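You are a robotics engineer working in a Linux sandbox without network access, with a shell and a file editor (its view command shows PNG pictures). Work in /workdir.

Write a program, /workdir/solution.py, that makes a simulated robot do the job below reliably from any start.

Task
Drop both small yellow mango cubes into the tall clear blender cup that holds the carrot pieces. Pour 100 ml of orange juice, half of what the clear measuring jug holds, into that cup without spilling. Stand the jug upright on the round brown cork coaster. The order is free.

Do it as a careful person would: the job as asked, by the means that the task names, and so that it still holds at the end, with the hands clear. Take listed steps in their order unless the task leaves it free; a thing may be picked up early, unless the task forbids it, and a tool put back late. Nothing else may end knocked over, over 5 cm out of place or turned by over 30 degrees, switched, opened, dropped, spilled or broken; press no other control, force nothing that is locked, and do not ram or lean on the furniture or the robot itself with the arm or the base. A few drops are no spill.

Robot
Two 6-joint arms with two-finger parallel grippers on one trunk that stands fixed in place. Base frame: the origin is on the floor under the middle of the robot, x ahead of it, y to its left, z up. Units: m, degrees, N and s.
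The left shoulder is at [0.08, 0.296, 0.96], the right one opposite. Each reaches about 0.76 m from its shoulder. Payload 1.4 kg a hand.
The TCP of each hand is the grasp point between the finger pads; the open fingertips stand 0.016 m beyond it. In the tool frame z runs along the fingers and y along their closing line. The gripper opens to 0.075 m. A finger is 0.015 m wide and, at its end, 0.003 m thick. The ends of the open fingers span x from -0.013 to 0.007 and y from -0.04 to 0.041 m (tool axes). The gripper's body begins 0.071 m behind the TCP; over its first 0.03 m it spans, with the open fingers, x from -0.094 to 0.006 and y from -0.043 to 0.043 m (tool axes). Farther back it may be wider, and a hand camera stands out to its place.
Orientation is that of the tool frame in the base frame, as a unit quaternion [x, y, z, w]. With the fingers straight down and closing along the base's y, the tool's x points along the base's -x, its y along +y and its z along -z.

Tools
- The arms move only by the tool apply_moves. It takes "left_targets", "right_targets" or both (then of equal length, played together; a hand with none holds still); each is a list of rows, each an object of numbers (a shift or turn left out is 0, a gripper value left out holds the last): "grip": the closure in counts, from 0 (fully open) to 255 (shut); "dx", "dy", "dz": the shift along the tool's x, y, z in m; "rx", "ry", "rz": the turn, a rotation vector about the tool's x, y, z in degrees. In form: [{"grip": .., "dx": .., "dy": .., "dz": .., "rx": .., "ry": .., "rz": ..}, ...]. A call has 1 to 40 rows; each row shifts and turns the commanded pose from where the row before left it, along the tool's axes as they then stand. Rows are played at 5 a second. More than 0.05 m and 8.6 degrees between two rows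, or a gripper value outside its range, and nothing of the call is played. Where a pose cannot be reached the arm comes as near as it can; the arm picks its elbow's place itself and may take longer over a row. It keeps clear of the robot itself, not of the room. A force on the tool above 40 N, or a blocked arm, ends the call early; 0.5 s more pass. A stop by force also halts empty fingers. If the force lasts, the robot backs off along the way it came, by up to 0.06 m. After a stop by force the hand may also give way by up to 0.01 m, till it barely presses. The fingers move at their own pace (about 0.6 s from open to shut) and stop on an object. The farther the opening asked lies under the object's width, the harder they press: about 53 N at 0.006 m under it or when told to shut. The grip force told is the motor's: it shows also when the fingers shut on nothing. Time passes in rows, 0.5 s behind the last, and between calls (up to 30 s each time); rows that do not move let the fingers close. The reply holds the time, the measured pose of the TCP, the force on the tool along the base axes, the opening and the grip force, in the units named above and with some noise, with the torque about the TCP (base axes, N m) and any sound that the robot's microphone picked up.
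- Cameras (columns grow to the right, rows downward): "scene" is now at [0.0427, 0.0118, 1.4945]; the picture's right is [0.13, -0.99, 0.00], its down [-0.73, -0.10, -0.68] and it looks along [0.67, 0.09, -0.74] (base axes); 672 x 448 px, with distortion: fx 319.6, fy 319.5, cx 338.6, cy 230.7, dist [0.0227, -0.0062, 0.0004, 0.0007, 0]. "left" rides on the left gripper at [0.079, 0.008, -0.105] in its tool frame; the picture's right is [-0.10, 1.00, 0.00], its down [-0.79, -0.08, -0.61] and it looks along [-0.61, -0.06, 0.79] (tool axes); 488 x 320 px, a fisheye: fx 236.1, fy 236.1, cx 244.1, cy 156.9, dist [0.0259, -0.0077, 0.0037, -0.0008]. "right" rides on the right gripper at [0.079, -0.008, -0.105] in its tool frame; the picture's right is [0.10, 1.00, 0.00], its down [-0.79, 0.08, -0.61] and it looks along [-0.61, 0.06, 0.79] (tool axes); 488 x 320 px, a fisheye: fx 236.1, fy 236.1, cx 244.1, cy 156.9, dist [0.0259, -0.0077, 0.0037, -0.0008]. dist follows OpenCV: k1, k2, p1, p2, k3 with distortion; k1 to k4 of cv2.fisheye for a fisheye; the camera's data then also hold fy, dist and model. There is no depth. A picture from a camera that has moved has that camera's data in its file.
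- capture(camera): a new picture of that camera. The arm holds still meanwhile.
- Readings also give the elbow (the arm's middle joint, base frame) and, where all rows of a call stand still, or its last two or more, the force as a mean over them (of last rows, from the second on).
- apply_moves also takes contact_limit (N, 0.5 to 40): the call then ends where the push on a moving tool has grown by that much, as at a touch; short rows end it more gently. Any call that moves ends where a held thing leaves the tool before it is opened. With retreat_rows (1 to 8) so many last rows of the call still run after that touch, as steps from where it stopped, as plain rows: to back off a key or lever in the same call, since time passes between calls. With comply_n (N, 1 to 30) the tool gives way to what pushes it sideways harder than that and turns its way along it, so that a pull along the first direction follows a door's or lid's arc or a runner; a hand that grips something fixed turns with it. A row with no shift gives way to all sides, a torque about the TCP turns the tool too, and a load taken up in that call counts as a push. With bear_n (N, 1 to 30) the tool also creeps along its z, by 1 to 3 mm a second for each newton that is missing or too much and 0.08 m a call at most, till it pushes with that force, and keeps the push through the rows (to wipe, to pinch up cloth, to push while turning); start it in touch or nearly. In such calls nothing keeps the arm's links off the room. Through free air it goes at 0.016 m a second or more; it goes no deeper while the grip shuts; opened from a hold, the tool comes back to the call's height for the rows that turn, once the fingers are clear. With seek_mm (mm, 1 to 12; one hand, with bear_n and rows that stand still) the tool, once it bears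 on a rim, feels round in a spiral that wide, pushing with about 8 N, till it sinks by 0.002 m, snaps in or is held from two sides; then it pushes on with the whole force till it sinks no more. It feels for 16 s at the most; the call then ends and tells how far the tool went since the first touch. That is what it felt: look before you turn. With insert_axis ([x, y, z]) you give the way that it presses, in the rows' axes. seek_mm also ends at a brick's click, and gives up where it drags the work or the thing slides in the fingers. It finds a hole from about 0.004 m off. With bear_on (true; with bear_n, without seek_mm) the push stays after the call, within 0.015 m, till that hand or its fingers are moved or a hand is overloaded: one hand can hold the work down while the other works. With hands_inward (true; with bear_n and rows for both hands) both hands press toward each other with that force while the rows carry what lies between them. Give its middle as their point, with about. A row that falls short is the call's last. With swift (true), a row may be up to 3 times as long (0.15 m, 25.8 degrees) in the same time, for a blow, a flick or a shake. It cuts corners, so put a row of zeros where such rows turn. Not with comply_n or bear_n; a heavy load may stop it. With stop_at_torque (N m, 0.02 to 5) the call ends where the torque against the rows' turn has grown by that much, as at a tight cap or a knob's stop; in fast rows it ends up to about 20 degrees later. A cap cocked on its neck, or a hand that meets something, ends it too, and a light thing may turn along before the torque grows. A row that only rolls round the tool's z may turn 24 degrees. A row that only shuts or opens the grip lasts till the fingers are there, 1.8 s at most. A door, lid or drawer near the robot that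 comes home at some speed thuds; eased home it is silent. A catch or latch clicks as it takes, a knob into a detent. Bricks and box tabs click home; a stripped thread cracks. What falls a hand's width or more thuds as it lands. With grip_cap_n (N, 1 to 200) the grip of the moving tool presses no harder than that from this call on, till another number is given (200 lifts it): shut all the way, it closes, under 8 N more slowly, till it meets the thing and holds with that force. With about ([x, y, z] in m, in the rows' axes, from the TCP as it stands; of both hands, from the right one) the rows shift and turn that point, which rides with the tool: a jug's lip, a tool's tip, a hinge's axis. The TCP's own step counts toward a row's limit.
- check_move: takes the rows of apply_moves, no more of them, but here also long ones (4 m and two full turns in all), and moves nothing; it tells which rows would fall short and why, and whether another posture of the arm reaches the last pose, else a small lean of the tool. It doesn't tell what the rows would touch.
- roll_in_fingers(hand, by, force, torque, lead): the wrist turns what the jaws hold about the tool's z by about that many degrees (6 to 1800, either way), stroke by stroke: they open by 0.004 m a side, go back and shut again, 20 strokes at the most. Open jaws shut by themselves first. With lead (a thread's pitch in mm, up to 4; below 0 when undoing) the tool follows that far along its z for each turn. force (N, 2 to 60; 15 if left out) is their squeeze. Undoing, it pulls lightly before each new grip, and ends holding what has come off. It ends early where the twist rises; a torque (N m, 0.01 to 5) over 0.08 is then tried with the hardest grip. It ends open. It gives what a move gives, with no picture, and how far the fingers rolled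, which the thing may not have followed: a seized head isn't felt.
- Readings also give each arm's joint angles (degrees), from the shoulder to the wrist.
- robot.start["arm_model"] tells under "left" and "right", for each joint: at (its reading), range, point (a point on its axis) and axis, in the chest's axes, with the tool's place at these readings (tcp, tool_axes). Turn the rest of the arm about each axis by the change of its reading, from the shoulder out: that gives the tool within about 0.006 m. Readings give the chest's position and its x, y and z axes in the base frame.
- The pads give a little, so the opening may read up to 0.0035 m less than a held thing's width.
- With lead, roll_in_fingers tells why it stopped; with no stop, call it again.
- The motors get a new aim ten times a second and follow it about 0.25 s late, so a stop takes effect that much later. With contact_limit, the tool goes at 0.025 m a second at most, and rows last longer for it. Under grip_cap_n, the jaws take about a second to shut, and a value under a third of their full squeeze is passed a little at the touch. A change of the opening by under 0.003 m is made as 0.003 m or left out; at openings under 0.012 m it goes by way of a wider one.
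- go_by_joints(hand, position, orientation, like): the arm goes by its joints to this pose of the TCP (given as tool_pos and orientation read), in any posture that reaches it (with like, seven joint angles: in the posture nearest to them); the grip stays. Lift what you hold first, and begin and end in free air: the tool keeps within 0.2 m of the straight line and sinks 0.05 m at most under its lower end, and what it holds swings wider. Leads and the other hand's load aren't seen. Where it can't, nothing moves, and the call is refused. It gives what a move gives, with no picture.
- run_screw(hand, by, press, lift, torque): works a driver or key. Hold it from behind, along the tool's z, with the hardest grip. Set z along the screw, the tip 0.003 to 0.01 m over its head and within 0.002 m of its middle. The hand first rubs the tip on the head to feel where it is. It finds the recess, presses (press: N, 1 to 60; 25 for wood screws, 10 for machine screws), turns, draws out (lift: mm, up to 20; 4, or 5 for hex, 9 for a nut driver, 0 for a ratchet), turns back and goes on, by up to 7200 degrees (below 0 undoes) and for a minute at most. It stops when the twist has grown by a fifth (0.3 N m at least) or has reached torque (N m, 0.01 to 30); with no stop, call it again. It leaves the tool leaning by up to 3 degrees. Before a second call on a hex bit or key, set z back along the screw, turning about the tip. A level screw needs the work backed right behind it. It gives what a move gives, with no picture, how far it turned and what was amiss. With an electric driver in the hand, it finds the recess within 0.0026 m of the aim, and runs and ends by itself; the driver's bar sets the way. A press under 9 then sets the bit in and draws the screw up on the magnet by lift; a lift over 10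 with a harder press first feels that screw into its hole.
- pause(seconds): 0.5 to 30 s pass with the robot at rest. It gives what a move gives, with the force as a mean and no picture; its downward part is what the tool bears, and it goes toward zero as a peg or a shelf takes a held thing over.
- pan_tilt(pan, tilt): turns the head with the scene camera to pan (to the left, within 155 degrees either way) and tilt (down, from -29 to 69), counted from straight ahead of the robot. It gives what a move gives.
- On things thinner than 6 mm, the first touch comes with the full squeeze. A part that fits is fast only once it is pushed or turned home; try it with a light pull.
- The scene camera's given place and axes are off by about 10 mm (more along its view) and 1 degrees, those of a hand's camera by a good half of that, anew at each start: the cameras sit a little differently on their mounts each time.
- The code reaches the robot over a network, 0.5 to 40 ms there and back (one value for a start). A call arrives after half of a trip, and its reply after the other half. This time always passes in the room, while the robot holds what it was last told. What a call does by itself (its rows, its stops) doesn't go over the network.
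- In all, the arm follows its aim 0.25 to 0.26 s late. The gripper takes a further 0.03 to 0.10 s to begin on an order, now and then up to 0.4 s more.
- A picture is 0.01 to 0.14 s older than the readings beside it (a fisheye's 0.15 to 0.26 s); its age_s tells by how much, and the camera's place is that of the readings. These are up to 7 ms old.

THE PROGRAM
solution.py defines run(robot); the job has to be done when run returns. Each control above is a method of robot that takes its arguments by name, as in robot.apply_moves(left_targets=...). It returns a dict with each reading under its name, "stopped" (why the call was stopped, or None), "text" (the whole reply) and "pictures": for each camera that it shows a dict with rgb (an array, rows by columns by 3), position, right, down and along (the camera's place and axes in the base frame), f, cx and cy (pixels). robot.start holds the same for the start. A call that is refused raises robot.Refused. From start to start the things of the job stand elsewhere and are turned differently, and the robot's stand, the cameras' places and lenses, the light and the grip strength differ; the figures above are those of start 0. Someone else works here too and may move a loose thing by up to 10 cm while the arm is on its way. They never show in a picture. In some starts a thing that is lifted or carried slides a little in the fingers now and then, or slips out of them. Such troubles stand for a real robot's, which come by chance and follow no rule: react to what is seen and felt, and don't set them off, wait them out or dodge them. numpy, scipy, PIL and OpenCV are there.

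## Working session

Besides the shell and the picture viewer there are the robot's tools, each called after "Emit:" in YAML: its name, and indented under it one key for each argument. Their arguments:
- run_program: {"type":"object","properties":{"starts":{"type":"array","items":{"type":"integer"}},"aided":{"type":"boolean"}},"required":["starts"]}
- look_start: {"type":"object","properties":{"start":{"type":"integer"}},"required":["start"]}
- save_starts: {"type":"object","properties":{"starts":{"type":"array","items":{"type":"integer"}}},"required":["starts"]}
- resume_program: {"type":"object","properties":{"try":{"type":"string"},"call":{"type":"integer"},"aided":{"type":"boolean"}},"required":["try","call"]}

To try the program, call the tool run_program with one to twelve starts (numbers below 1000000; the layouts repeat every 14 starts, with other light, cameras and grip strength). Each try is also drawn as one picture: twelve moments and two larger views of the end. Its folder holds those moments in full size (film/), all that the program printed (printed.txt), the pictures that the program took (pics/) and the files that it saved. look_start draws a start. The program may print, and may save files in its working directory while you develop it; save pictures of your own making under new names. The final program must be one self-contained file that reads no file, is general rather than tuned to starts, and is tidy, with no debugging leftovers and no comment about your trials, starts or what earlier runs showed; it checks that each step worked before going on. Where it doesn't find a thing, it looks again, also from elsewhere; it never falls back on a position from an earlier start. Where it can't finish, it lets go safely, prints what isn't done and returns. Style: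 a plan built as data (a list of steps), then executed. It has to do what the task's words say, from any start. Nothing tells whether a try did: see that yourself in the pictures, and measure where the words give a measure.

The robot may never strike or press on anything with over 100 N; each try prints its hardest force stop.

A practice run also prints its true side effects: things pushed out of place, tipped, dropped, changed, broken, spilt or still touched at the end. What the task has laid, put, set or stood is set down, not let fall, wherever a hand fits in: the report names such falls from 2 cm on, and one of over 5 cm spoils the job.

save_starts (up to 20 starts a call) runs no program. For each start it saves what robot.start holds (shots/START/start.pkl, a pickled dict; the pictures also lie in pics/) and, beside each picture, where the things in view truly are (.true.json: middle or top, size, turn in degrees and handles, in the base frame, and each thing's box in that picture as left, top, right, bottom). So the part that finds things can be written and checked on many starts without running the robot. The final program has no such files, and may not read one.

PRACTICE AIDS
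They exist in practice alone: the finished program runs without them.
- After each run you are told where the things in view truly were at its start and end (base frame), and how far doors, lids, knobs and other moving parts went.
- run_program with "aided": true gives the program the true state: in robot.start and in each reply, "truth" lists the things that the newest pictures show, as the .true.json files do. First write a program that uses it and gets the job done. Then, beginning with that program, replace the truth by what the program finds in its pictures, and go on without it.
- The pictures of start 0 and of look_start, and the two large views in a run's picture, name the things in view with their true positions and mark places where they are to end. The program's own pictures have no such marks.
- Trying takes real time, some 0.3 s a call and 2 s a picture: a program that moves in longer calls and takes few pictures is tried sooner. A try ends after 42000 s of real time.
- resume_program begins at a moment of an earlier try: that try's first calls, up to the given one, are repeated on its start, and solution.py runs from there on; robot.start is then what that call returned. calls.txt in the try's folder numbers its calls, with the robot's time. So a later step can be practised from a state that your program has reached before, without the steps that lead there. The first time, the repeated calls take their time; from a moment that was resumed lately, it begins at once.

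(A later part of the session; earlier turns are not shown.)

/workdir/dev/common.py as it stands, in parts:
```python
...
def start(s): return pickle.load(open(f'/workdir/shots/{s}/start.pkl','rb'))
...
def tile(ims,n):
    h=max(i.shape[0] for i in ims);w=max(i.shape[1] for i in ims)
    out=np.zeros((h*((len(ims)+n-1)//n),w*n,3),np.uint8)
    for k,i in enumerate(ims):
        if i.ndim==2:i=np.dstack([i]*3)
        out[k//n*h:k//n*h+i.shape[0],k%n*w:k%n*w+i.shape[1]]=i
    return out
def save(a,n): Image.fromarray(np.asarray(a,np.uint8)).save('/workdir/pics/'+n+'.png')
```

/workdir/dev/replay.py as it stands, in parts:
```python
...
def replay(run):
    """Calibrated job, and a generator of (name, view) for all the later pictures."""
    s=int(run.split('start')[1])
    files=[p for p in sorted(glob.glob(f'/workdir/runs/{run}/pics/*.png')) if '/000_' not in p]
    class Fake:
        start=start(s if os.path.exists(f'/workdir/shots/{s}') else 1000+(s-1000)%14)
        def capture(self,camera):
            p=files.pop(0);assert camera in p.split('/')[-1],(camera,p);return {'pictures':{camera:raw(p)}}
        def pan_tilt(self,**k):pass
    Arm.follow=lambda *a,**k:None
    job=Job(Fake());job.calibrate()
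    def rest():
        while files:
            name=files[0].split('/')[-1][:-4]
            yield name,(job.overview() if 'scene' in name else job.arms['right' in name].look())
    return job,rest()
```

Emit:
run_program:
  starts: [99323,40790,576907,585364,556665,174942,586151]

```text
start 99323: the program ran to its end; ended at 343 s after 223 calls; force stops 0; side effects: none; picture: runs/088_start99323/film.png
truly, at the start (base frame, m): mango piece middle [0.623, 0.08, 0.933], turned 131.0 degrees; blender cup middle [0.53, 0.199, 0.995], turned -90.0 degrees; mango piece middle [0.665, -0.081, 0.932], turned 164.0 degrees; measuring jug middle [0.574, 0.391, 0.972], turned -7.0 degrees; coaster middle [0.406, 0.144, 0.903], turned 118.0 degrees; carrot piece middle [0.523, 0.186, 0.985], turned 64.0 degrees; carrot piece middle [0.523, 0.193, 0.961], turned -5.0 degrees; carrot piece middle [0.521, 0.204, 0.938], turned -39.0 degrees; carrot piece middle [0.522, 0.199, 0.915], turned 5.0 degrees; carrot piece middle [0.548, 0.21, 0.964], turned 22.0 degrees; carrot piece middle [0.542, 0.184, 0.941], turned 12.0 degrees; carrot piece middle [0.544, 0.203, 0.914], turned 5.0 degrees; top island storage unit drawer middle [0.552, -0.57, 0.78], slid to 0.0 (shut 0.0, open 0.475); top island utensil unit drawer middle [0.552, 0.53, 0.78], slid to 0.0 (shut 0.0, open 0.475)
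truly, at the end (base frame, m): blender cup middle [0.53, 0.199, 0.995], turned -90.0 degrees; mango piece middle [0.54, 0.222, 0.987], turned -156.0 degrees; measuring jug middle [0.416, 0.135, 0.978], turned -84.0 degrees; coaster middle [0.406, 0.144, 0.903], turned 118.0 degrees; carrot piece middle [0.522, 0.186, 0.985], turned 63.0 degrees; carrot piece middle [0.521, 0.204, 0.938], turned -38.0 degrees; carrot piece middle [0.523, 0.193, 0.961], turned -5.0 degrees; carrot piece middle [0.548, 0.209, 0.964], turned 22.0 degrees
truly, parts that move: top island storage unit drawer slides from 0 (shut) to 475 (open) mm: 0 at the start, 0 to 0 on the way, 0 at the end; top island utensil unit drawer slides from 0 (shut) to 475 (open) mm: 0 at the start, 0 to 0 on the way, 0 at the end
Trying to pour 100 ml of juice into the blender cup: stopped in row 10 (left hand): the held thing left the tool; the commanded pose is now the measured one.
Trying to pour 100 ml of juice into the blender cup: stopped in row 9 (left hand): the held thing left the tool; the commanded pose is now the measured one.
Cubes dropped: 2. Juice poured, as seen in the jug: 105 ml.

start 40790: the program ran to its end; ended at 372 s after 250 calls; force stops 0; side effects: none; picture: runs/088_start40790/film.png
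truly, at the start (base frame, m): mango piece middle [0.651, -0.158, 0.933], turned -71.0 degrees; blender cup middle [0.58, -0.051, 0.995], turned -90.0 degrees; mango piece middle [0.67, -0.295, 0.932], turned -171.0 degrees; measuring jug middle [0.591, 0.287, 0.972], turned 108.0 degrees; coaster middle [0.441, -0.302, 0.903], turned -55.0 degrees; top island utensil unit drawer middle [0.602, 0.28, 0.78], slid to 0.0 (shut 0.0, open 0.475); carrot piece middle [0.572, -0.051, 0.915], turned 5.0 degrees; carrot piece middle [0.573, -0.057, 0.961], turned -5.0 degrees; carrot piece middle [0.573, -0.064, 0.985], turned 64.0 degrees; carrot piece middle [0.571, -0.046, 0.938], turned -39.0 degrees; carrot piece middle [0.592, -0.066, 0.941], turned 12.0 degrees; carrot piece middle [0.594, -0.047, 0.914], turned 5.0 degrees; second island utensil unit drawer middle [0.602, 0.28, 0.636], slid to 0.0 (shut 0.0, open 0.475); carrot piece middle [0.598, -0.04, 0.964], turned 22.0 degrees; right island crockery cupboard door middle [0.404, -0.419, 0.511], turned to 0.0 degrees (shut 0.0, open 108.0); left island crockery cupboard door middle [0.404, -0.121, 0.511], turned to 0.0 degrees (shut 0.0, open 108.0)
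truly, at the end (base frame, m): blender cup middle [0.58, -0.051, 0.995], turned -90.0 degrees; measuring jug middle [0.452, -0.284, 0.978], turned 65.0 degrees; coaster middle [0.441, -0.302, 0.903], turned -55.0 degrees
truly, parts that move: top island utensil unit drawer slides from 0 (shut) to 475 (open) mm: 0 at the start, 0 to 0 on the way, 0 at the end; second island utensil unit drawer slides from 0 (shut) to 475 (open) mm: 0 at the start, 0 to 0 on the way, 0 at the end; right island crockery cupboard door turns from 0 (shut) to 108 (open) degrees: 0 at the start, 0 to 0 on the way, 0 at the end; left island crockery cupboard door turns from 0 (shut) to 108 (open) degrees: 0 at the start, 0 to 0 on the way, 0 at the end
Trying to pour 100 ml of juice into the blender cup: the jug has slid down to the fingertips.
Cubes dropped: 2. Juice poured, as seen in the jug: 101 ml.

start 576907: the program ran to its end; ended at 259 s after 165 calls; force stops 0; side effects: none; picture: runs/088_start576907/film.png
truly, at the start (base frame, m): mango piece middle [0.623, -0.106, 0.933], turned -149.0 degrees; blender cup middle [0.53, -0.001, 0.995], turned -90.0 degrees; mango piece middle [0.63, -0.307, 0.932], turned 130.0 degrees; measuring jug middle [0.554, 0.173, 0.972], turned 39.0 degrees; coaster middle [0.407, -0.174, 0.903], turned -161.0 degrees; top island utensil unit drawer middle [0.552, 0.33, 0.78], slid to 0.0 (shut 0.0, open 0.475); carrot piece middle [0.521, 0.004, 0.938], turned -39.0 degrees; carrot piece middle [0.548, 0.01, 0.964], turned 22.0 degrees; carrot piece middle [0.523, -0.007, 0.961], turned -5.0 degrees; carrot piece middle [0.523, -0.014, 0.985], turned 64.0 degrees; carrot piece middle [0.522, -0.001, 0.915],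 turned 5.0 degrees; carrot piece middle [0.542, -0.016, 0.941], turned 12.0 degrees; mango middle [0.729, 0.352, 0.926], turned -21.0 degrees
truly, at the end (base frame, m): blender cup middle [0.53, -0.001, 0.995], turned -90.0 degrees; mango piece middle [0.549, 0.018, 0.983], turned 99.0 degrees; measuring jug middle [0.423, -0.173, 0.978], turned 10.0 degrees; coaster middle [0.407, -0.174, 0.903], turned -161.0 degrees
truly, parts that move: top island utensil unit drawer slides from 0 (shut) to 475 (open) mm: 0 at the start, 0 to 0 on the way, 0 at the end
Cubes dropped: 2. Juice poured, as seen in the jug: 100 ml.

start 585364: the program ran to its end; ended at 346 s after 232 calls; force stops 0; side effects: none; picture: runs/088_start585364/film.png
truly, at the start (base frame, m): mango piece middle [0.609, -0.257, 0.933], turned 88.0 degrees; blender cup middle [0.53, -0.001, 0.995], turned -90.0 degrees; mango piece middle [0.648, -0.314, 0.932], turned -28.0 degrees; measuring jug middle [0.463, 0.274, 0.972], turned -126.0 degrees; coaster middle [0.46, -0.232, 0.903], turned 105.0 degrees; top island utensil unit drawer middle [0.552, 0.33, 0.78], slid to 0.0 (shut 0.0, open 0.475); carrot piece middle [0.521, 0.004, 0.938], turned -39.0 degrees; carrot piece middle [0.548, 0.01, 0.964], turned 22.0 degrees; carrot piece middle [0.523, -0.007, 0.961], turned -5.0 degrees; carrot piece middle [0.523, -0.014, 0.985], turned 64.0 degrees; carrot piece middle [0.522, -0.001, 0.915], turned 5.0 degrees; carrot piece middle [0.544, 0.003, 0.914], turned 5.0 degrees; carrot piece middle [0.542, -0.016, 0.941], turned 12.0 degrees; mango middle [0.729, 0.352, 0.926], turned -21.0 degrees
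truly, at the end (base frame, m): blender cup middle [0.53, -0.001, 0.995], turned -90.0 degrees; measuring jug middle [0.466, -0.219, 0.978], turned 78.0 degrees; coaster middle [0.46, -0.232, 0.903], turned 105.0 degrees
truly, parts that move: top island utensil unit drawer slides from 0 (shut) to 475 (open) mm: 0 at the start, 0 to 0 on the way, 0 at the end; second island utensil unit drawer slides from 0 (shut) to 475 (open) mm: 0 at the start, 0 to 0 on the way, 0 at the end
Trying to pour 100 ml of juice into the blender cup: stopped in row 18 (left hand): the held thing left the tool; the commanded pose is now the measured one.
Cubes dropped: 2. Juice poured, as seen in the jug: 99 ml.

start 556665: the program ran to its end; ended at 258 s after 170 calls; force stops 0; side effects: none; picture: runs/088_start556665/film.png
truly, at the start (base frame, m): mango piece middle [0.594, -0.187, 0.933], turned 10.0 degrees; blender cup middle [0.53, -0.001, 0.995], turned -90.0 degrees; mango piece middle [0.657, -0.282, 0.932], turned -167.0 degrees; measuring jug middle [0.418, 0.196, 0.972], turned 142.0 degrees; coaster middle [0.499, -0.257, 0.903], turned 80.0 degrees; top island utensil unit drawer middle [0.552, 0.33, 0.78], slid to 0.0 (shut 0.0, open 0.475); carrot piece middle [0.521, 0.004, 0.938], turned -39.0 degrees; carrot piece middle [0.548, 0.01, 0.964], turned 22.0 degrees; carrot piece middle [0.523, -0.007, 0.961], turned -5.0 degrees; carrot piece middle [0.523, -0.014, 0.985], turned 64.0 degrees; carrot piece middle [0.522, -0.001, 0.915], turned 5.0 degrees; carrot piece middle [0.544, 0.003, 0.914], turned 5.0 degrees; carrot piece middle [0.542, -0.016, 0.941], turned 12.0 degrees; mango middle [0.729, 0.352, 0.926], turned -21.0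 degrees
truly, at the end (base frame, m): blender cup middle [0.53, -0.001, 0.995], turned -90.0 degrees; measuring jug middle [0.505, -0.241, 0.978], turned 78.0 degrees; coaster middle [0.499, -0.257, 0.903], turned 80.0 degrees
truly, parts that move: top island utensil unit drawer slides from 0 (shut) to 475 (open) mm: 0 at the start, 0 to 0 on the way, 0 at the end
Cubes dropped: 2. Juice poured, as seen in the jug: 94 ml.

start 174942: the program ran to its end; ended at 321 s after 207 calls; force stops 0; side effects: none; picture: runs/088_start174942/film.png
truly, at the start (base frame, m): mango piece middle [0.644, -0.175, 0.933], turned 59.0 degrees; blender cup middle [0.58, 0.049, 0.995], turned -90.0 degrees; mango piece middle [0.717, -0.244, 0.932], turned 142.0 degrees; measuring jug middle [0.618, 0.231, 0.972], turned 108.0 degrees; coaster middle [0.428, 0.021, 0.903], turned 15.0 degrees; top island utensil unit drawer middle [0.602, 0.38, 0.78], slid to 0.0 (shut 0.0, open 0.475); carrot piece middle [0.571, 0.054, 0.938], turned -39.0 degrees; carrot piece middle [0.572, 0.049, 0.915], turned 5.0 degrees; carrot piece middle [0.573, 0.043, 0.961], turned -5.0 degrees; carrot piece middle [0.594, 0.053, 0.914], turned 5.0 degrees; right island crockery cupboard door middle [0.404, -0.319, 0.511], turned to 0.0 degrees (shut 0.0, open 108.0); carrot piece middle [0.598, 0.06, 0.964], turned 22.0 degrees; carrot piece middle [0.573, 0.036, 0.985], turned 64.0 degrees; second island utensil unit drawer middle [0.602, 0.38, 0.636], slid to 0.0 (shut 0.0, open 0.475); carrot piece middle [0.592, 0.034, 0.941], turned 12.0 degrees
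truly, at the end (base frame, m): blender cup middle [0.58, 0.049, 0.995], turned -90.0 degrees; measuring jug middle [0.427, 0.039, 0.978], turned 99.0 degrees; coaster middle [0.428, 0.021, 0.903], turned 15.0 degrees
truly, parts that move: top island utensil unit drawer slides from 0 (shut) to 475 (open) mm: 0 at the start, 0 to 0 on the way, 0 at the end; right island crockery cupboard door turns from 0 (shut) to 108 (open) degrees: 0 at the start, 0 to 0 on the way, 0 at the end; second island utensil unit drawer slides from 0 (shut) to 475 (open) mm: 0 at the start, 0 to 0 on the way, 0 at the end
Cubes dropped: 2. Juice poured, as seen in the jug: 101 ml.

start 586151: the program ran to its end; ended at 401 s after 266 calls; force stops 0; side effects: none; picture: runs/088_start586151/film.png
truly, at the start (base frame, m): mango piece middle [0.673, -0.261, 0.933], turned -83.0 degrees; blender cup middle [0.58, -0.001, 0.995], turned -90.0 degrees; mango piece middle [0.734, -0.292, 0.932], turned 176.0 degrees; measuring jug middle [0.562, 0.225, 0.972], turned 79.0 degrees; coaster middle [0.521, -0.199, 0.903], turned -78.0 degrees; top island utensil unit drawer middle [0.602, 0.33, 0.78], slid to 0.0 (shut 0.0, open 0.475); second island utensil unit drawer middle [0.602, 0.33, 0.636], slid to 0.0 (shut 0.0, open 0.475); right island crockery cupboard door middle [0.404, -0.369, 0.511], turned to 0.0 degrees (shut 0.0, open 108.0); carrot piece middle [0.571, 0.004, 0.938], turned -39.0 degrees; carrot piece middle [0.572, -0.001, 0.915], turned 5.0 degrees; carrot piece middle [0.573, -0.007, 0.961], turned -5.0 degrees; carrot piece middle [0.573, -0.014, 0.985], turned 64.0 degrees; carrot piece middle [0.592, -0.016, 0.941], turned 12.0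 degrees; carrot piece middle [0.594, 0.003, 0.914], turned 5.0 degrees; carrot piece middle [0.598, 0.01, 0.964], turned 22.0 degrees
truly, at the end (base frame, m): blender cup middle [0.58, -0.001, 0.995], turned -90.0 degrees; measuring jug middle [0.53, -0.18, 0.978], turned 76.0 degrees; coaster middle [0.521, -0.199, 0.903], turned -78.0 degrees
truly, parts that move: top island utensil unit drawer slides from 0 (shut) to 475 (open) mm: 0 at the start, 0 to 0 on the way, 0 at the end; second island utensil unit drawer slides from 0 (shut) to 475 (open) mm: 0 at the start, 0 to 0 on the way, 0 at the end; right island crockery cupboard door turns from 0 (shut) to 108 (open) degrees: 0 at the start, 0 to 0 on the way, 0 at the end
Trying to pour 100 ml of juice into the blender cup: the jug has slid down to the fingertips.
Cubes dropped: 2. Juice poured, as seen in the jug: 108 ml.
```

View /workdir/runs/087_start238593/film.png

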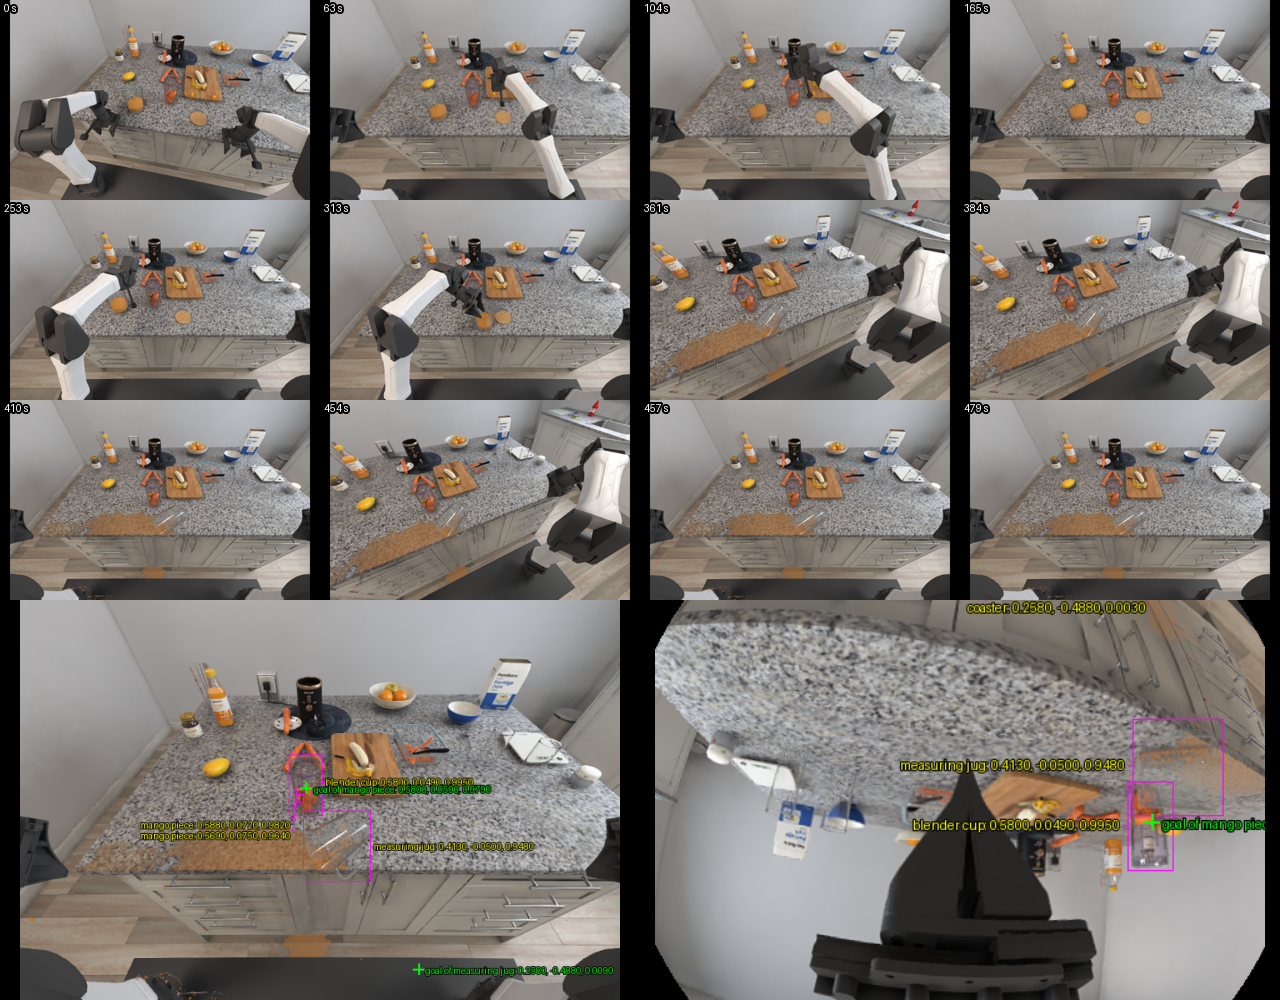

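View /workdir/runs/087_start234996/film.png

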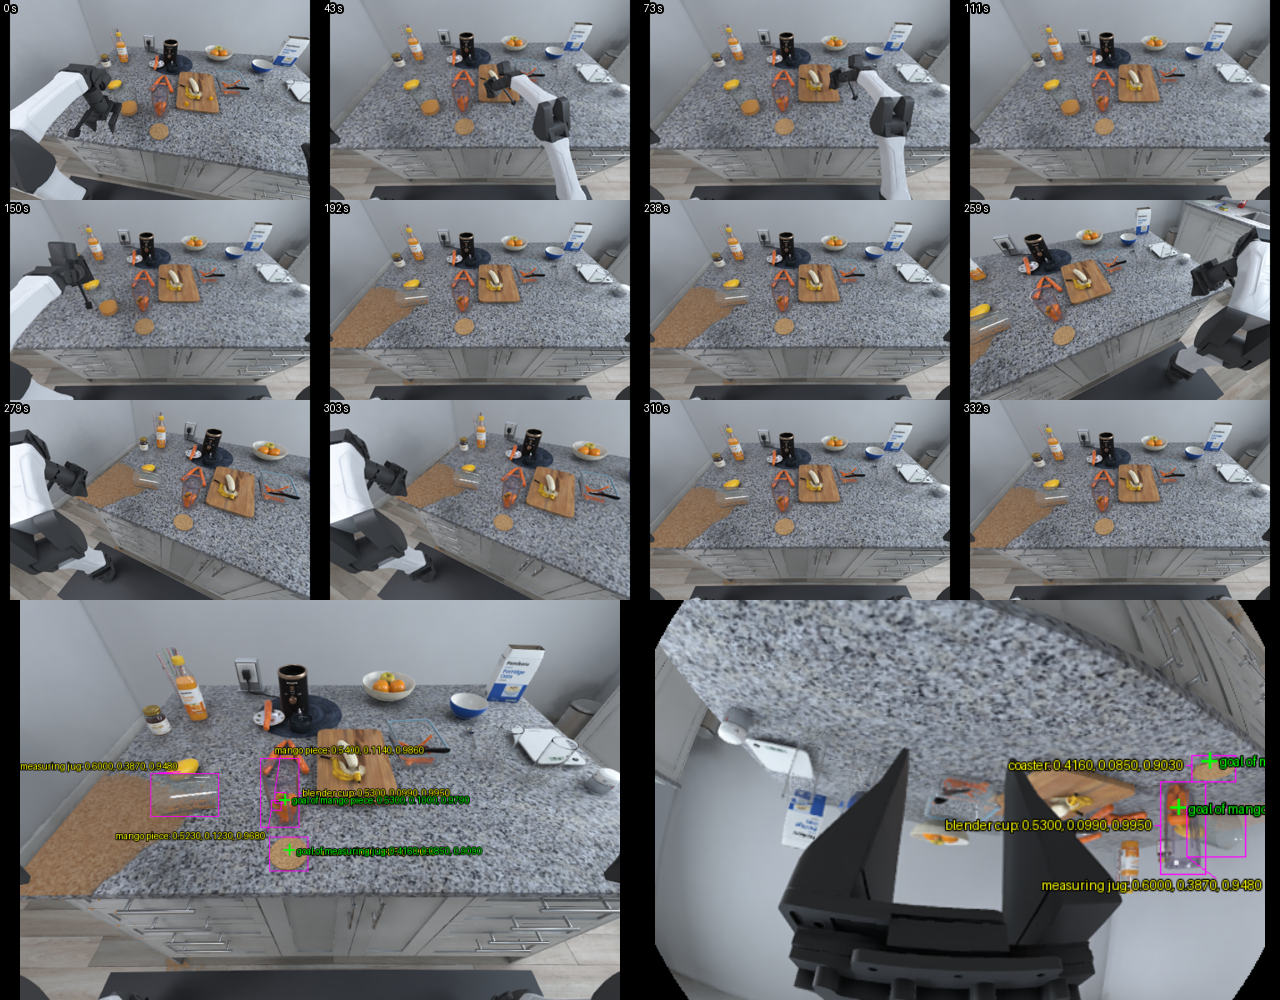

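```bash
cd /workdir/runs; for r in 087_start238593 087_start234996; do echo $r; awk 'NR>95 && NR<235{printf "%s:%s%s ", $1,$2,($4=="capture"?"c":"")}' $r/calls.txt; echo; ls $r/pics/*.png | xargs -n1 basename | sed 's/.png//' | awk -F_ '$1>105' | tr '\n' ' '; echo; done
```

```text
087_start238593
96:143.2 97:144.7 98:146.8 99:146.8c 100:146.9c 101:149.9 102:151.7 103:151.7c 104:151.8c 105:153.9 106:155.0 107:156.2 108:157.3 109:158.6 110:164.0 111:164.0c 112:165.2c 113:166.5c 114:172.1 115:175.3 116:175.3c 117:178.8 118:178.8c 119:182.6 120:184.9 121:186.3 122:186.3c 123:187.3c 124:187.4c 125:189.2 126:190.7 127:191.9 128:191.9c 129:193.6 130:195.7 131:198.0 132:198.0c 133:201.8 134:201.8c 135:204.4 136:205.5 137:205.5c 138:207.6 139:208.7 140:210.2 141:211.9 142:213.1 143:215.0 144:218.6 145:218.6c 146:220.0c 147:223.0 148:226.2 149:226.2c 150:229.7 151:229.7c 152:233.8 153:236.8 154:238.1 155:238.1c 156:239.2c 157:239.3c 158:241.1 159:242.2 160:243.4 161:244.9 162:244.9c 163:246.6 164:247.7 165:249.8 166:251.8 167:251.8c 168:252.8c 169:252.9c 170:260.4 171:260.4c 172:261.4c 173:261.5c 174:265.7 175:265.7c 176:268.0 177:269.1 178:270.2 179:270.2c 180:272.3 181:273.6 182:275.3 183:276.4 184:278.3 185:284.2 186:284.2c 187:285.5c 188:289.1 189:292.9 190:292.9c 191:296.4 192:296.5c 193:303.5 194:309.3 195:310.7 196:311.9 197:311.9c 198:313.0c 199:313.1c 200:314.9 201:316.4 202:316.4c 203:318.0 204:319.1 205:320.3 206:321.4 207:323.5 208:325.4 209:325.4c 210:326.5c 211:326.6c 212:330.5 213:330.5c 214:331.5c 215:331.6c 216:333.9 217:339.5 218:339.6c 219:340.4c 220:341.1c 221:344.9 222:344.9c 223:348.4 224:348.7c 225:352.4 226:352.4c 227:355.6 228:357.3 229:357.3c 230:359.2 231:360.9 232:360.9c 233:362.8 234:363.4c 
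120_scene 121_left 124_scene 125_right 133_scene 134_scene 135_scene 139_left 141_left 146_left 147_scene 148_right 152_left 157_left 159_left 162_left 171_scene 172_scene 175_left 177_left 182_left 183_scene 184_right 189_left 194_left 196_scene 197_right 199_left 200_scene 201_right 203_left 207_left 215_scene 216_scene 219_right 221_right 227_left 228_scene 229_right 232_left 239_left 240_scene 241_right 243_left 244_scene 245_right 248_scene 249_scene 250_left 252_left 254_right 256_right 259_scene 262_scene 264_scene 265_scene 266_left 268_left 270_right 272_right 275_scene 278_scene 280_scene 281_scene 282_left 284_left 286_right 288_right 291_scene 294_scene 296_scene 297_scene 298_left 300_left 302_right 304_right 307_scene 310_scene 312_scene 313_scene 314_left 316_left 318_right 320_right 323_scene 326_scene 328_scene 329_scene 330_left 332_left 334_right 336_right 339_scene 342_scene 
087_start234996
96:144.1 97:146.5 98:147.6 99:149.5 100:152.7 101:152.7c 102:153.9c 103:156.9 104:159.9 105:159.9c 106:163.2 107:163.2c 108:167.2 109:169.8 110:171.1 111:171.1c 112:172.1c 113:172.2c 114:173.9 115:175.1 116:176.6 117:176.6c 118:178.3 119:180.4 120:182.5 121:182.5c 122:183.4c 123:183.5c 124:187.1 125:190.9 126:190.9c 127:191.6c 128:192.2c 129:195.8 130:195.8c 131:199.0 132:199.4c 133:203.1 134:203.1c 135:206.2 136:208.0 137:208.0c 138:210.0 139:211.8 140:211.8c 141:213.8 142:214.4c 143:215.0c 144:215.6c 145:219.2 146:219.2c 147:222.3 148:222.8c 149:226.6 150:226.6c 151:229.9 152:231.7 153:231.7c 154:233.7 155:235.5 156:235.5c 157:237.5 158:238.2c 159:238.9c 160:239.5c 161:243.2 162:243.2c 163:246.3 164:246.8c 165:250.4 166:250.4c 167:253.7 168:255.5 169:255.5c 170:257.5 171:259.3 172:259.3c 173:261.3 174:261.9c 175:262.6c 176:263.3c 177:266.9 178:266.9c 179:270.1 180:270.5c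 181:274.1 182:274.1c 183:277.4 184:279.2 185:279.2c 186:281.2 187:283.0 188:283.0c 189:285.0 190:285.7c 191:286.4c 192:287.1c 193:290.7 194:290.7c 195:293.9 196:294.4c 197:297.9 198:297.9c 199:301.1 200:302.9 201:302.9c 202:304.9 203:306.8 204:306.8c 205:308.7 206:309.3c 207:310.0c 208:310.7c 209:314.3 210:314.3c 211:317.4 212:317.8c 213:321.4 214:321.4c 215:324.6 216:326.3 217:326.3c 218:328.3 219:330.1 220:330.1c 221:332.1 
106_left 107_scene 108_right 112_left 122_scene 123_scene 126_left 129_left 133_left 134_scene 135_right 139_left 144_left 145_scene 146_right 149_scene 150_scene 151_left 153_left 155_right 158_right 161_scene 164_scene 166_scene 167_scene 168_left 170_left 172_right 175_right 178_scene 181_scene 183_scene 184_scene 185_left 187_left 189_right 191_right 195_scene 198_scene 200_scene 201_scene 202_left 204_left 206_right 208_right 212_scene 215_scene 217_scene 218_scene 219_left 221_left 223_right 225_right 229_scene 232_scene 234_scene 235_scene 236_left 238_left 240_right 242_right 246_scene 249_scene 
```

```bash
cd /workdir/dev; cat > v2f.py <<'E'
from lab import *
from PIL import Image
ims=[]
for run,names in (('087_start234996',['122_scene','139_left','144_left','145_scene','146_right','149_scene']),('087_start238593',['232_left','239_left','241_right','243_left','244_scene','245_right'])):
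  d=f'/workdir/runs/{run}/pics/'
  for n in names:
    im=np.array(Image.open(d+n+'.png').convert('RGB'))
    if 'right' in n: im=cv2.resize(np.ascontiguousarray(im[::-1,::-1])[80:240,0:244],(488,320),interpolation=cv2.INTER_CUBIC)
    else: im=np.ascontiguousarray(im[::-1,::-1]) if 'scene' not in n else cv2.resize(im[100:313,110:435],(488,320),interpolation=cv2.INTER_CUBIC)
    cv2.putText(im,run[9:]+' '+n,(3,14),0,.5,(0,255,0));ims.append(im)
save(tile(ims,3),'z')
E
python3 v2f.py; cd /workdir; cat > solution.py <<'E'
def run(robot):
    print('\n'.join(l for l in robot.start['text'].splitlines() if l.startswith(('clock', 'left_', 'stop', 'heard', 'sound', 'row')) or 'thud' in l))
    for c in ('left','right','scene'):
        robot.capture(camera=c)
    raise SystemError('test only')
E
```

```text
(no output)
```

Emit:
resume_program:
  try: "087_start234996"
  call: 124

```text
start 234996: the program crashed; ended at 187 s after 3 calls; force stops 0; side effects: jug tipped; spilled 195 ml or g; something was spilt; picture: runs/089_start234996/film.png
truly, at the start (base frame, m): mango piece middle [0.612, -0.049, 0.933], turned 147.0 degrees; blender cup middle [0.53, 0.099, 0.995], turned -90.0 degrees; mango piece middle [0.684, -0.195, 0.932], turned 35.0 degrees; measuring jug middle [0.542, 0.299, 0.972], turned 62.0 degrees; coaster middle [0.416, 0.085, 0.903], turned -9.0 degrees; carrot piece middle [0.521, 0.104, 0.938], turned -39.0 degrees; carrot piece middle [0.523, 0.086, 0.985], turned 64.0 degrees; carrot piece middle [0.523, 0.093, 0.961], turned -5.0 degrees; carrot piece middle [0.548, 0.11, 0.964], turned 22.0 degrees; carrot piece middle [0.522, 0.099, 0.915], turned 5.0 degrees; carrot piece middle [0.544, 0.103, 0.914], turned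 5.0 degrees; carrot piece middle [0.542, 0.084, 0.941], turned 12.0 degrees; top island utensil unit drawer middle [0.552, 0.43, 0.78], slid to 0.0 (shut 0.0, open 0.475)
truly, at the end (base frame, m): mango piece middle [0.523, 0.123, 0.968], turned 131.0 degrees; blender cup middle [0.53, 0.099, 0.995], turned -90.0 degrees; mango piece middle [0.54, 0.114, 0.986], turned 48.0 degrees; measuring jug middle [0.6, 0.387, 0.948], turned 14.0 degrees; coaster middle [0.416, 0.085, 0.903], turned -9.0 degrees; carrot piece middle [0.548, 0.11, 0.964], turned 22.0 degrees; carrot piece middle [0.523, 0.086, 0.985], turned 64.0 degrees; mango middle [0.729, 0.452, 0.926], turned -21.0 degrees; carrot piece middle [0.523, 0.093, 0.961], turned -4.0 degrees; carrot piece middle [0.521, 0.104, 0.938], turned -39.0 degrees; carrot piece middle [0.542, 0.084, 0.941], turned 12.0 degrees; carrot piece middle [0.522, 0.099, 0.915], turned 5.0 degrees; carrot middle [0.819, 0.166, 0.914], turned 164.0 degrees; carrot end middle [0.807, 0.128, 0.91], turned -93.0 degrees; carrot middle [0.823, 0.085, 0.912], turned -160.0 degrees; top island utensil unit drawer middle [0.552, 0.43, 0.78], slid to 0.0 (shut 0.0, open 0.475)
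truly, parts that move: top island utensil unit drawer slides from 0 (shut) to 475 (open) mm: 0 at the start, 0 to 0 on the way, 0 at the end
clock: 187.1
left_tool_pos: [0.6134, 0.302, 1.1436]
left_orientation: [-0.046, 0.847, 0.0, 0.529]
left_force: [0.8, -0.1, 0.7]
left_wrist_torque: [-0.02, 0.02, 0.01]
left_opening: 0.0
left_finger_force: 38.7
left_joint angles: [0.4, 22.1, 0.0, 62.1, 32.0, 93.1, 4.7]
left_elbow: [0.1791, 0.299, 1.2049]
stopped in row 8 (left hand): the held thing left the tool; the commanded pose is now the measured one
Traceback (most recent call last):
  File "solution.py", line 5, in run
    raise SystemError('test only')
SystemError: test only
```

Emit:
resume_program:
  try: "087_start238593"
  call: 216

```text
start 238593: the program crashed; ended at 334 s after 3 calls; force stops 0; side effects: jug tipped; coaster on the floor; spilled 195 ml or g; coaster was pushed out of place; something was spilt; picture: runs/090_start238593/film.png
truly, at the start (base frame, m): mango piece middle [0.641, -0.088, 0.933], turned 91.0 degrees; blender cup middle [0.58, 0.049, 0.995], turned -90.0 degrees; mango piece middle [0.643, -0.229, 0.932], turned 65.0 degrees; measuring jug middle [0.522, 0.27, 0.972], turned 25.0 degrees; coaster middle [0.476, -0.132, 0.903], turned 34.0 degrees; top island utensil unit drawer middle [0.602, 0.38, 0.78], slid to 0.0 (shut 0.0, open 0.475); right island crockery cupboard door middle [0.404, -0.319, 0.511], turned to 0.0 degrees (shut 0.0, open 108.0); second island utensil unit drawer middle [0.602, 0.38, 0.636], slid to 0.0 (shut 0.0, open 0.475); carrot piece middle [0.571, 0.054, 0.938], turned -39.0 degrees; carrot piece middle [0.572, 0.049, 0.915], turned 5.0 degrees; carrot piece middle [0.594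, 0.053, 0.914], turned 5.0 degrees; carrot piece middle [0.573, 0.043, 0.961], turned -5.0 degrees; carrot piece middle [0.573, 0.036, 0.985], turned 64.0 degrees; carrot piece middle [0.598, 0.06, 0.964], turned 22.0 degrees; carrot piece middle [0.592, 0.034, 0.941], turned 12.0 degrees
truly, at the end (base frame, m): blender cup middle [0.58, 0.049, 0.995], turned -90.0 degrees; mango piece middle [0.569, 0.075, 0.964], turned 89.0 degrees; measuring jug middle [0.468, -0.014, 0.982], turned -125.0 degrees; coaster middle [0.398, -0.431, 0.907], turned -100.0 degrees; carrot piece middle [0.573, 0.036, 0.985], turned 64.0 degrees; carrot piece middle [0.573, 0.043, 0.961], turned -5.0 degrees; carrot piece middle [0.571, 0.054, 0.938], turned -39.0 degrees; carrot piece middle [0.572, 0.049, 0.915], turned 5.0 degrees; banana peel middle [0.782, -0.116, 0.936], turned -90.0 degrees; foot end of the peeled banana middle [0.788, -0.158, 0.942], turned 104.0 degrees; lower middle banana chunk middle [0.824, -0.15, 0.94], turned 104.0 degrees; chopping board middle [0.83, -0.163, 0.911], turned -90.0 degrees; upper middle banana chunk middle [0.861, -0.141, 0.938], turned 104.0 degrees
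truly, parts that move: top island utensil unit drawer slides from 0 (shut) to 475 (open) mm: 0 at the start, 0 to 0 on the way, 0 at the end; right island crockery cupboard door turns from 0 (shut) to 108 (open) degrees: 0 at the start, 0 to 0 on the way, 0 at the end; second island utensil unit drawer slides from 0 (shut) to 475 (open) mm: 0 at the start, 0 to 0 on the way, 0 at the end
clock: 333.9
left_tool_pos: [0.4688, -0.1264, 1.1543]
left_orientation: [0.446, 0.693, -0.252, 0.507]
left_force: [-1.7, 0.8, -1.8]
left_wrist_torque: [0.07, 0.1, 0.05]
left_opening: 0.0004
left_finger_force: 0.0
left_joint angles: [42.9, 29.8, 0.0, 52.2, 29.8, 74.9, -12.3]
left_elbow: [0.1712, 0.1969, 1.1888]
stopped in row 5 (left hand): the held thing left the tool; the commanded pose is now the measured one
Traceback (most recent call last):
  File "solution.py", line 5, in run
    raise SystemError('test only')
SystemError: test only
```

```bash
cd /workdir/dev; cat parts/*.py > ../solution.py; md5sum ../solution.py; ls ../runs | tail -3
```

```text
8f7d7a328fe3dce711821d380561e472  ../solution.py
088_start99323
089_start234996
090_start238593
```

View /workdir/pics/z.png

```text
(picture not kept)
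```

```bash
cd /workdir; md5sum solution.py; cat > dev/hold_test.py <<'E'
import numpy as np
from scipy.spatial.transform import Rotation
CAP = 25
def run(robot):
    r = robot.start
    def show(r): print('t %.1f z %.4f open %.4f grip %.1f force %s %s' % (r['clock'], r['left_tool_pos'][2], r['left_opening'], r['left_finger_force'], r['left_force'], r.get('stopped') or ''))
    r = robot.apply_moves(left_targets=[{'grip': 255}, {'dz': 0.}], grip_cap_n=CAP); show(r)
    up = Rotation.from_quat(r['left_orientation']).as_matrix().T @ [0, 0, 1]
    rows = [dict(zip(('dx', 'dy', 'dz'), (up * d).tolist())) for d in (.003, .006, .009, .009, .009, .006, .003)]
    r = robot.apply_moves(left_targets=rows); show(r)
    for _ in range(2):
        r = robot.apply_moves(left_targets=[{'dz': 0.}]); show(r)
    robot.capture(camera='right'); robot.capture(camera='left')
    raise SystemError('test only')
E
cp dev/hold_test.py solution.py
```

```text
8f7d7a328fe3dce711821d380561e472  solution.py
```

Emit:
resume_program:
  try: "087_start238593"
  call: 215

```text
start 238593: the program crashed; ended at 336 s after 6 calls; force stops 0; side effects: jug tipped; spilled 193 ml or g; something was spilt; picture: runs/091_start238593/film.png
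truly, at the start (base frame, m): mango piece middle [0.641, -0.088, 0.933], turned 91.0 degrees; blender cup middle [0.58, 0.049, 0.995], turned -90.0 degrees; mango piece middle [0.643, -0.229, 0.932], turned 65.0 degrees; measuring jug middle [0.522, 0.27, 0.972], turned 25.0 degrees; coaster middle [0.476, -0.132, 0.903], turned 34.0 degrees; top island utensil unit drawer middle [0.602, 0.38, 0.78], slid to 0.0 (shut 0.0, open 0.475); right island crockery cupboard door middle [0.404, -0.319, 0.511], turned to 0.0 degrees (shut 0.0, open 108.0); second island utensil unit drawer middle [0.602, 0.38, 0.636], slid to 0.0 (shut 0.0, open 0.475); carrot piece middle [0.571, 0.054, 0.938], turned -39.0 degrees; carrot piece middle [0.572, 0.049, 0.915], turned 5.0 degrees; carrot piece middle [0.594, 0.053, 0.914], turned 5.0 degrees; carrot piece middle [0.573, 0.043, 0.961], turned -5.0 degrees; carrot piece middle [0.573, 0.036, 0.985], turned 64.0 degrees; carrot piece middle [0.598, 0.06, 0.964], turned 22.0 degrees; carrot piece middle [0.592, 0.034, 0.941], turned 12.0 degrees
truly, at the end (base frame, m): mango piece middle [0.588, 0.072, 0.982], turned -180.0 degrees; blender cup middle [0.58, 0.049, 0.995], turned -90.0 degrees; mango piece middle [0.569, 0.075, 0.964], turned 89.0 degrees; measuring jug middle [0.568, -0.098, 0.948], turned -177.0 degrees; coaster middle [0.432, -0.143, 0.903], turned 32.0 degrees; carrot piece middle [0.573, 0.036, 0.985], turned 64.0 degrees; carrot piece middle [0.573, 0.043, 0.961], turned -5.0 degrees; carrot piece middle [0.598, 0.06, 0.964], turned 22.0 degrees; carrot piece middle [0.571, 0.054, 0.938], turned -39.0 degrees; carrot piece middle [0.572, 0.049, 0.915], turned 5.0 degrees; banana peel middle [0.782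, -0.116, 0.936], turned -90.0 degrees; foot end of the peeled banana middle [0.788, -0.158, 0.942], turned 104.0 degrees; lower middle banana chunk middle [0.824, -0.15, 0.94], turned 104.0 degrees; chopping board middle [0.83, -0.163, 0.911], turned -90.0 degrees; upper middle banana chunk middle [0.861, -0.141, 0.938], turned 104.0 degrees
truly, parts that move: top island utensil unit drawer slides from 0 (shut) to 475 (open) mm: 0 at the start, 0 to 0 on the way, 0 at the end; right island crockery cupboard door turns from 0 (shut) to 108 (open) degrees: 0 at the start, 0 to 0 on the way, 0 at the end; second island utensil unit drawer slides from 0 (shut) to 475 (open) mm: 0 at the start, 0 to 0 on the way, 0 at the end
t 332.5 z 1.0829 open 0.0069 grip 33.1 force [-4.2, 3.9, -6.4] 
t 334.9 z 1.1673 open 0.0004 grip 0.0 force [1.4, -0.5, 1.6] stopped in row 7 (left hand): the held thing left the tool; the commanded pose is now the measured one
t 335.7 z 1.1672 open 0.0004 grip 0.0 force [1.4, -0.7, 0.7] 
t 336.4 z 1.1671 open 0.0004 grip 0.0 force [0.9, -0.1, 0.5] 
Traceback (most recent call last):
  File "solution.py", line 14, in run
    raise SystemError('test only')
SystemError: test only
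```

```bash
cd /workdir; sed 's/^CAP = 25/CAP = 200/' dev/hold_test.py > solution.py; grep -n '^CAP' solution.py
```

```text
3:CAP = 200
```

Emit:
resume_program:
  try: "087_start238593"
  call: 215

```text
start 238593: the program crashed; ended at 336 s after 6 calls; force stops 0; side effects: jug tipped; spilled 198 ml or g; coaster was pushed out of place; something was spilt; picture: runs/092_start238593/film.png
truly, at the start (base frame, m): mango piece middle [0.641, -0.088, 0.933], turned 91.0 degrees; blender cup middle [0.58, 0.049, 0.995], turned -90.0 degrees; mango piece middle [0.643, -0.229, 0.932], turned 65.0 degrees; measuring jug middle [0.522, 0.27, 0.972], turned 25.0 degrees; coaster middle [0.476, -0.132, 0.903], turned 34.0 degrees; top island utensil unit drawer middle [0.602, 0.38, 0.78], slid to 0.0 (shut 0.0, open 0.475); right island crockery cupboard door middle [0.404, -0.319, 0.511], turned to 0.0 degrees (shut 0.0, open 108.0); second island utensil unit drawer middle [0.602, 0.38, 0.636], slid to 0.0 (shut 0.0, open 0.475); carrot piece middle [0.571, 0.054, 0.938], turned -39.0 degrees; carrot piece middle [0.572, 0.049, 0.915], turned 5.0 degrees; carrot piece middle [0.594, 0.053, 0.914], turned 5.0 degrees; carrot piece middle [0.573, 0.043, 0.961], turned -5.0 degrees; carrot piece middle [0.573, 0.036, 0.985], turned 64.0 degrees; carrot piece middle [0.598, 0.06, 0.964], turned 22.0 degrees; carrot piece middle [0.592, 0.034, 0.941], turned 12.0 degrees
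truly, at the end (base frame, m): blender cup middle [0.58, 0.049, 0.995], turned -91.0 degrees; coaster middle [0.442, -0.233, 0.903], turned 5.0 degrees; carrot piece middle [0.572, 0.036, 0.985], turned 63.0 degrees; carrot piece middle [0.573, 0.043, 0.961], turned -6.0 degrees; carrot piece middle [0.592, 0.034, 0.941], turned 12.0 degrees; carrot piece middle [0.571, 0.054, 0.938], turned -40.0 degrees; carrot piece middle [0.572, 0.05, 0.915], turned 5.0 degrees; banana peel middle [0.782, -0.116, 0.936], turned -90.0 degrees; foot end of the peeled banana middle [0.788, -0.158, 0.942], turned 104.0 degrees; lower middle banana chunk middle [0.824, -0.15, 0.94], turned 104.0 degrees; chopping board middle [0.83, -0.163, 0.911], turned -90.0 degrees; upper middle banana chunk middle [0.861, -0.141, 0.938], turned 104.0 degrees
truly, parts that move: top island utensil unit drawer slides from 0 (shut) to 475 (open) mm: 0 at the start, 0 to 0 on the way, 0 at the end; right island crockery cupboard door turns from 0 (shut) to 108 (open) degrees: 0 at the start, 0 to 0 on the way, 0 at the end; second island utensil unit drawer slides from 0 (shut) to 475 (open) mm: 0 at the start, 0 to 0 on the way, 0 at the end
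t 332.5 z 1.0830 open 0.0069 grip 34.2 force [-3.5, 4.2, -5.6] 
t 334.8 z 1.1689 open 0.0000 grip 39.2 force [1.2, -0.3, -0.3] stopped in row 7 (left hand): the held thing left the tool; the commanded pose is now the measured one
t 335.5 z 1.1689 open 0.0000 grip 39.1 force [0.5, -0.9, 0.2] 
t 336.2 z 1.1688 open 0.0000 grip 39.4 force [0.4, 0.0, 1.5] 
Traceback (most recent call last):
  File "solution.py", line 14, in run
    raise SystemError('test only')
SystemError: test only
```

```bash
cd /workdir/dev; cat parts/*.py > ../solution.py; md5sum ../solution.py
```

```text
8f7d7a328fe3dce711821d380561e472  ../solution.py
```

```bash
cd /workdir; cat > dev/hold_test.py <<'E'
import numpy as np
from scipy.spatial.transform import Rotation
STEP = .003
def run(robot):
    r = robot.start
    def show(r): print('t %.1f z %.4f open %.4f grip %.1f %s' % (r['clock'], r['left_tool_pos'][2], r['left_opening'], r['left_finger_force'], (r.get('stopped') or '')[:62]))
    r = robot.apply_moves(left_targets=[{'dz': 0.}]); show(r)
    up = Rotation.from_quat(r['left_orientation']).as_matrix().T @ [0, 0, 1]
    rows = [dict(zip(('dx', 'dy', 'dz'), (up * STEP).tolist()))] * min(40, round(.054 / STEP))
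    r = robot.apply_moves(left_targets=rows); show(r)
    r = robot.pause(seconds=1.5); show(r)
    robot.capture(camera='right'); robot.capture(camera='scene')
    raise SystemError('test only')
E
cp dev/hold_test.py solution.py
```

```text
(no output)
```

Emit:
resume_program:
  try: "087_start238593"
  call: 215

```text
start 238593: the program crashed; ended at 338 s after 5 calls; force stops 0; side effects: spilled 10 ml or g; coaster was pushed out of place; something was spilt; picture: runs/093_start238593/film.png
truly, at the start (base frame, m): mango piece middle [0.641, -0.088, 0.933], turned 91.0 degrees; blender cup middle [0.58, 0.049, 0.995], turned -90.0 degrees; mango piece middle [0.643, -0.229, 0.932], turned 65.0 degrees; measuring jug middle [0.522, 0.27, 0.972], turned 25.0 degrees; coaster middle [0.476, -0.132, 0.903], turned 34.0 degrees; top island utensil unit drawer middle [0.602, 0.38, 0.78], slid to 0.0 (shut 0.0, open 0.475); right island crockery cupboard door middle [0.404, -0.319, 0.511], turned to 0.0 degrees (shut 0.0, open 108.0); second island utensil unit drawer middle [0.602, 0.38, 0.636], slid to 0.0 (shut 0.0, open 0.475); carrot piece middle [0.571, 0.054, 0.938], turned -39.0 degrees; carrot piece middle [0.572, 0.049, 0.915], turned 5.0 degrees; carrot piece middle [0.594, 0.053, 0.914], turned 5.0 degrees; carrot piece middle [0.573, 0.043, 0.961], turned -5.0 degrees; carrot piece middle [0.573, 0.036, 0.985], turned 64.0 degrees; carrot piece middle [0.598, 0.06, 0.964], turned 22.0 degrees; carrot piece middle [0.592, 0.034, 0.941], turned 12.0 degrees
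truly, at the end (base frame, m): blender cup middle [0.58, 0.049, 0.995], turned -90.0 degrees; measuring jug middle [0.515, -0.147, 0.977], turned -98.0 degrees; coaster middle [0.456, -0.179, 0.903], turned 32.0 degrees; carrot piece middle [0.573, 0.043, 0.961], turned -5.0 degrees; carrot piece middle [0.572, 0.05, 0.915], turned 5.0 degrees; banana peel middle [0.782, -0.116, 0.936], turned -90.0 degrees; foot end of the peeled banana middle [0.788, -0.158, 0.942], turned 104.0 degrees; lower middle banana chunk middle [0.824, -0.15, 0.94], turned 104.0 degrees; chopping board middle [0.83, -0.163, 0.911], turned -90.0 degrees; upper middle banana chunk middle [0.861, -0.141, 0.938], turned 104.0 degrees
truly, parts that move: top island utensil unit drawer slides from 0 (shut) to 475 (open) mm: 0 at the start, 0 to 0 on the way, 0 at the end; right island crockery cupboard door turns from 0 (shut) to 108 (open) degrees: 0 at the start, 0 to 0 on the way, 0 at the end; second island utensil unit drawer slides from 0 (shut) to 475 (open) mm: 0 at the start, 0 to 0 on the way, 0 at the end
t 332.3 z 1.0830 open 0.0069 grip 34.2 
t 335.6 z 1.1528 open 0.0004 grip 0.0 stopped in row 12 (left hand): the held thing left the tool; t
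t 337.7 z 1.1527 open 0.0004 grip 0.0 
Traceback (most recent call last):
  File "solution.py", line 13, in run
    raise SystemError('test only')
SystemError: test only
```

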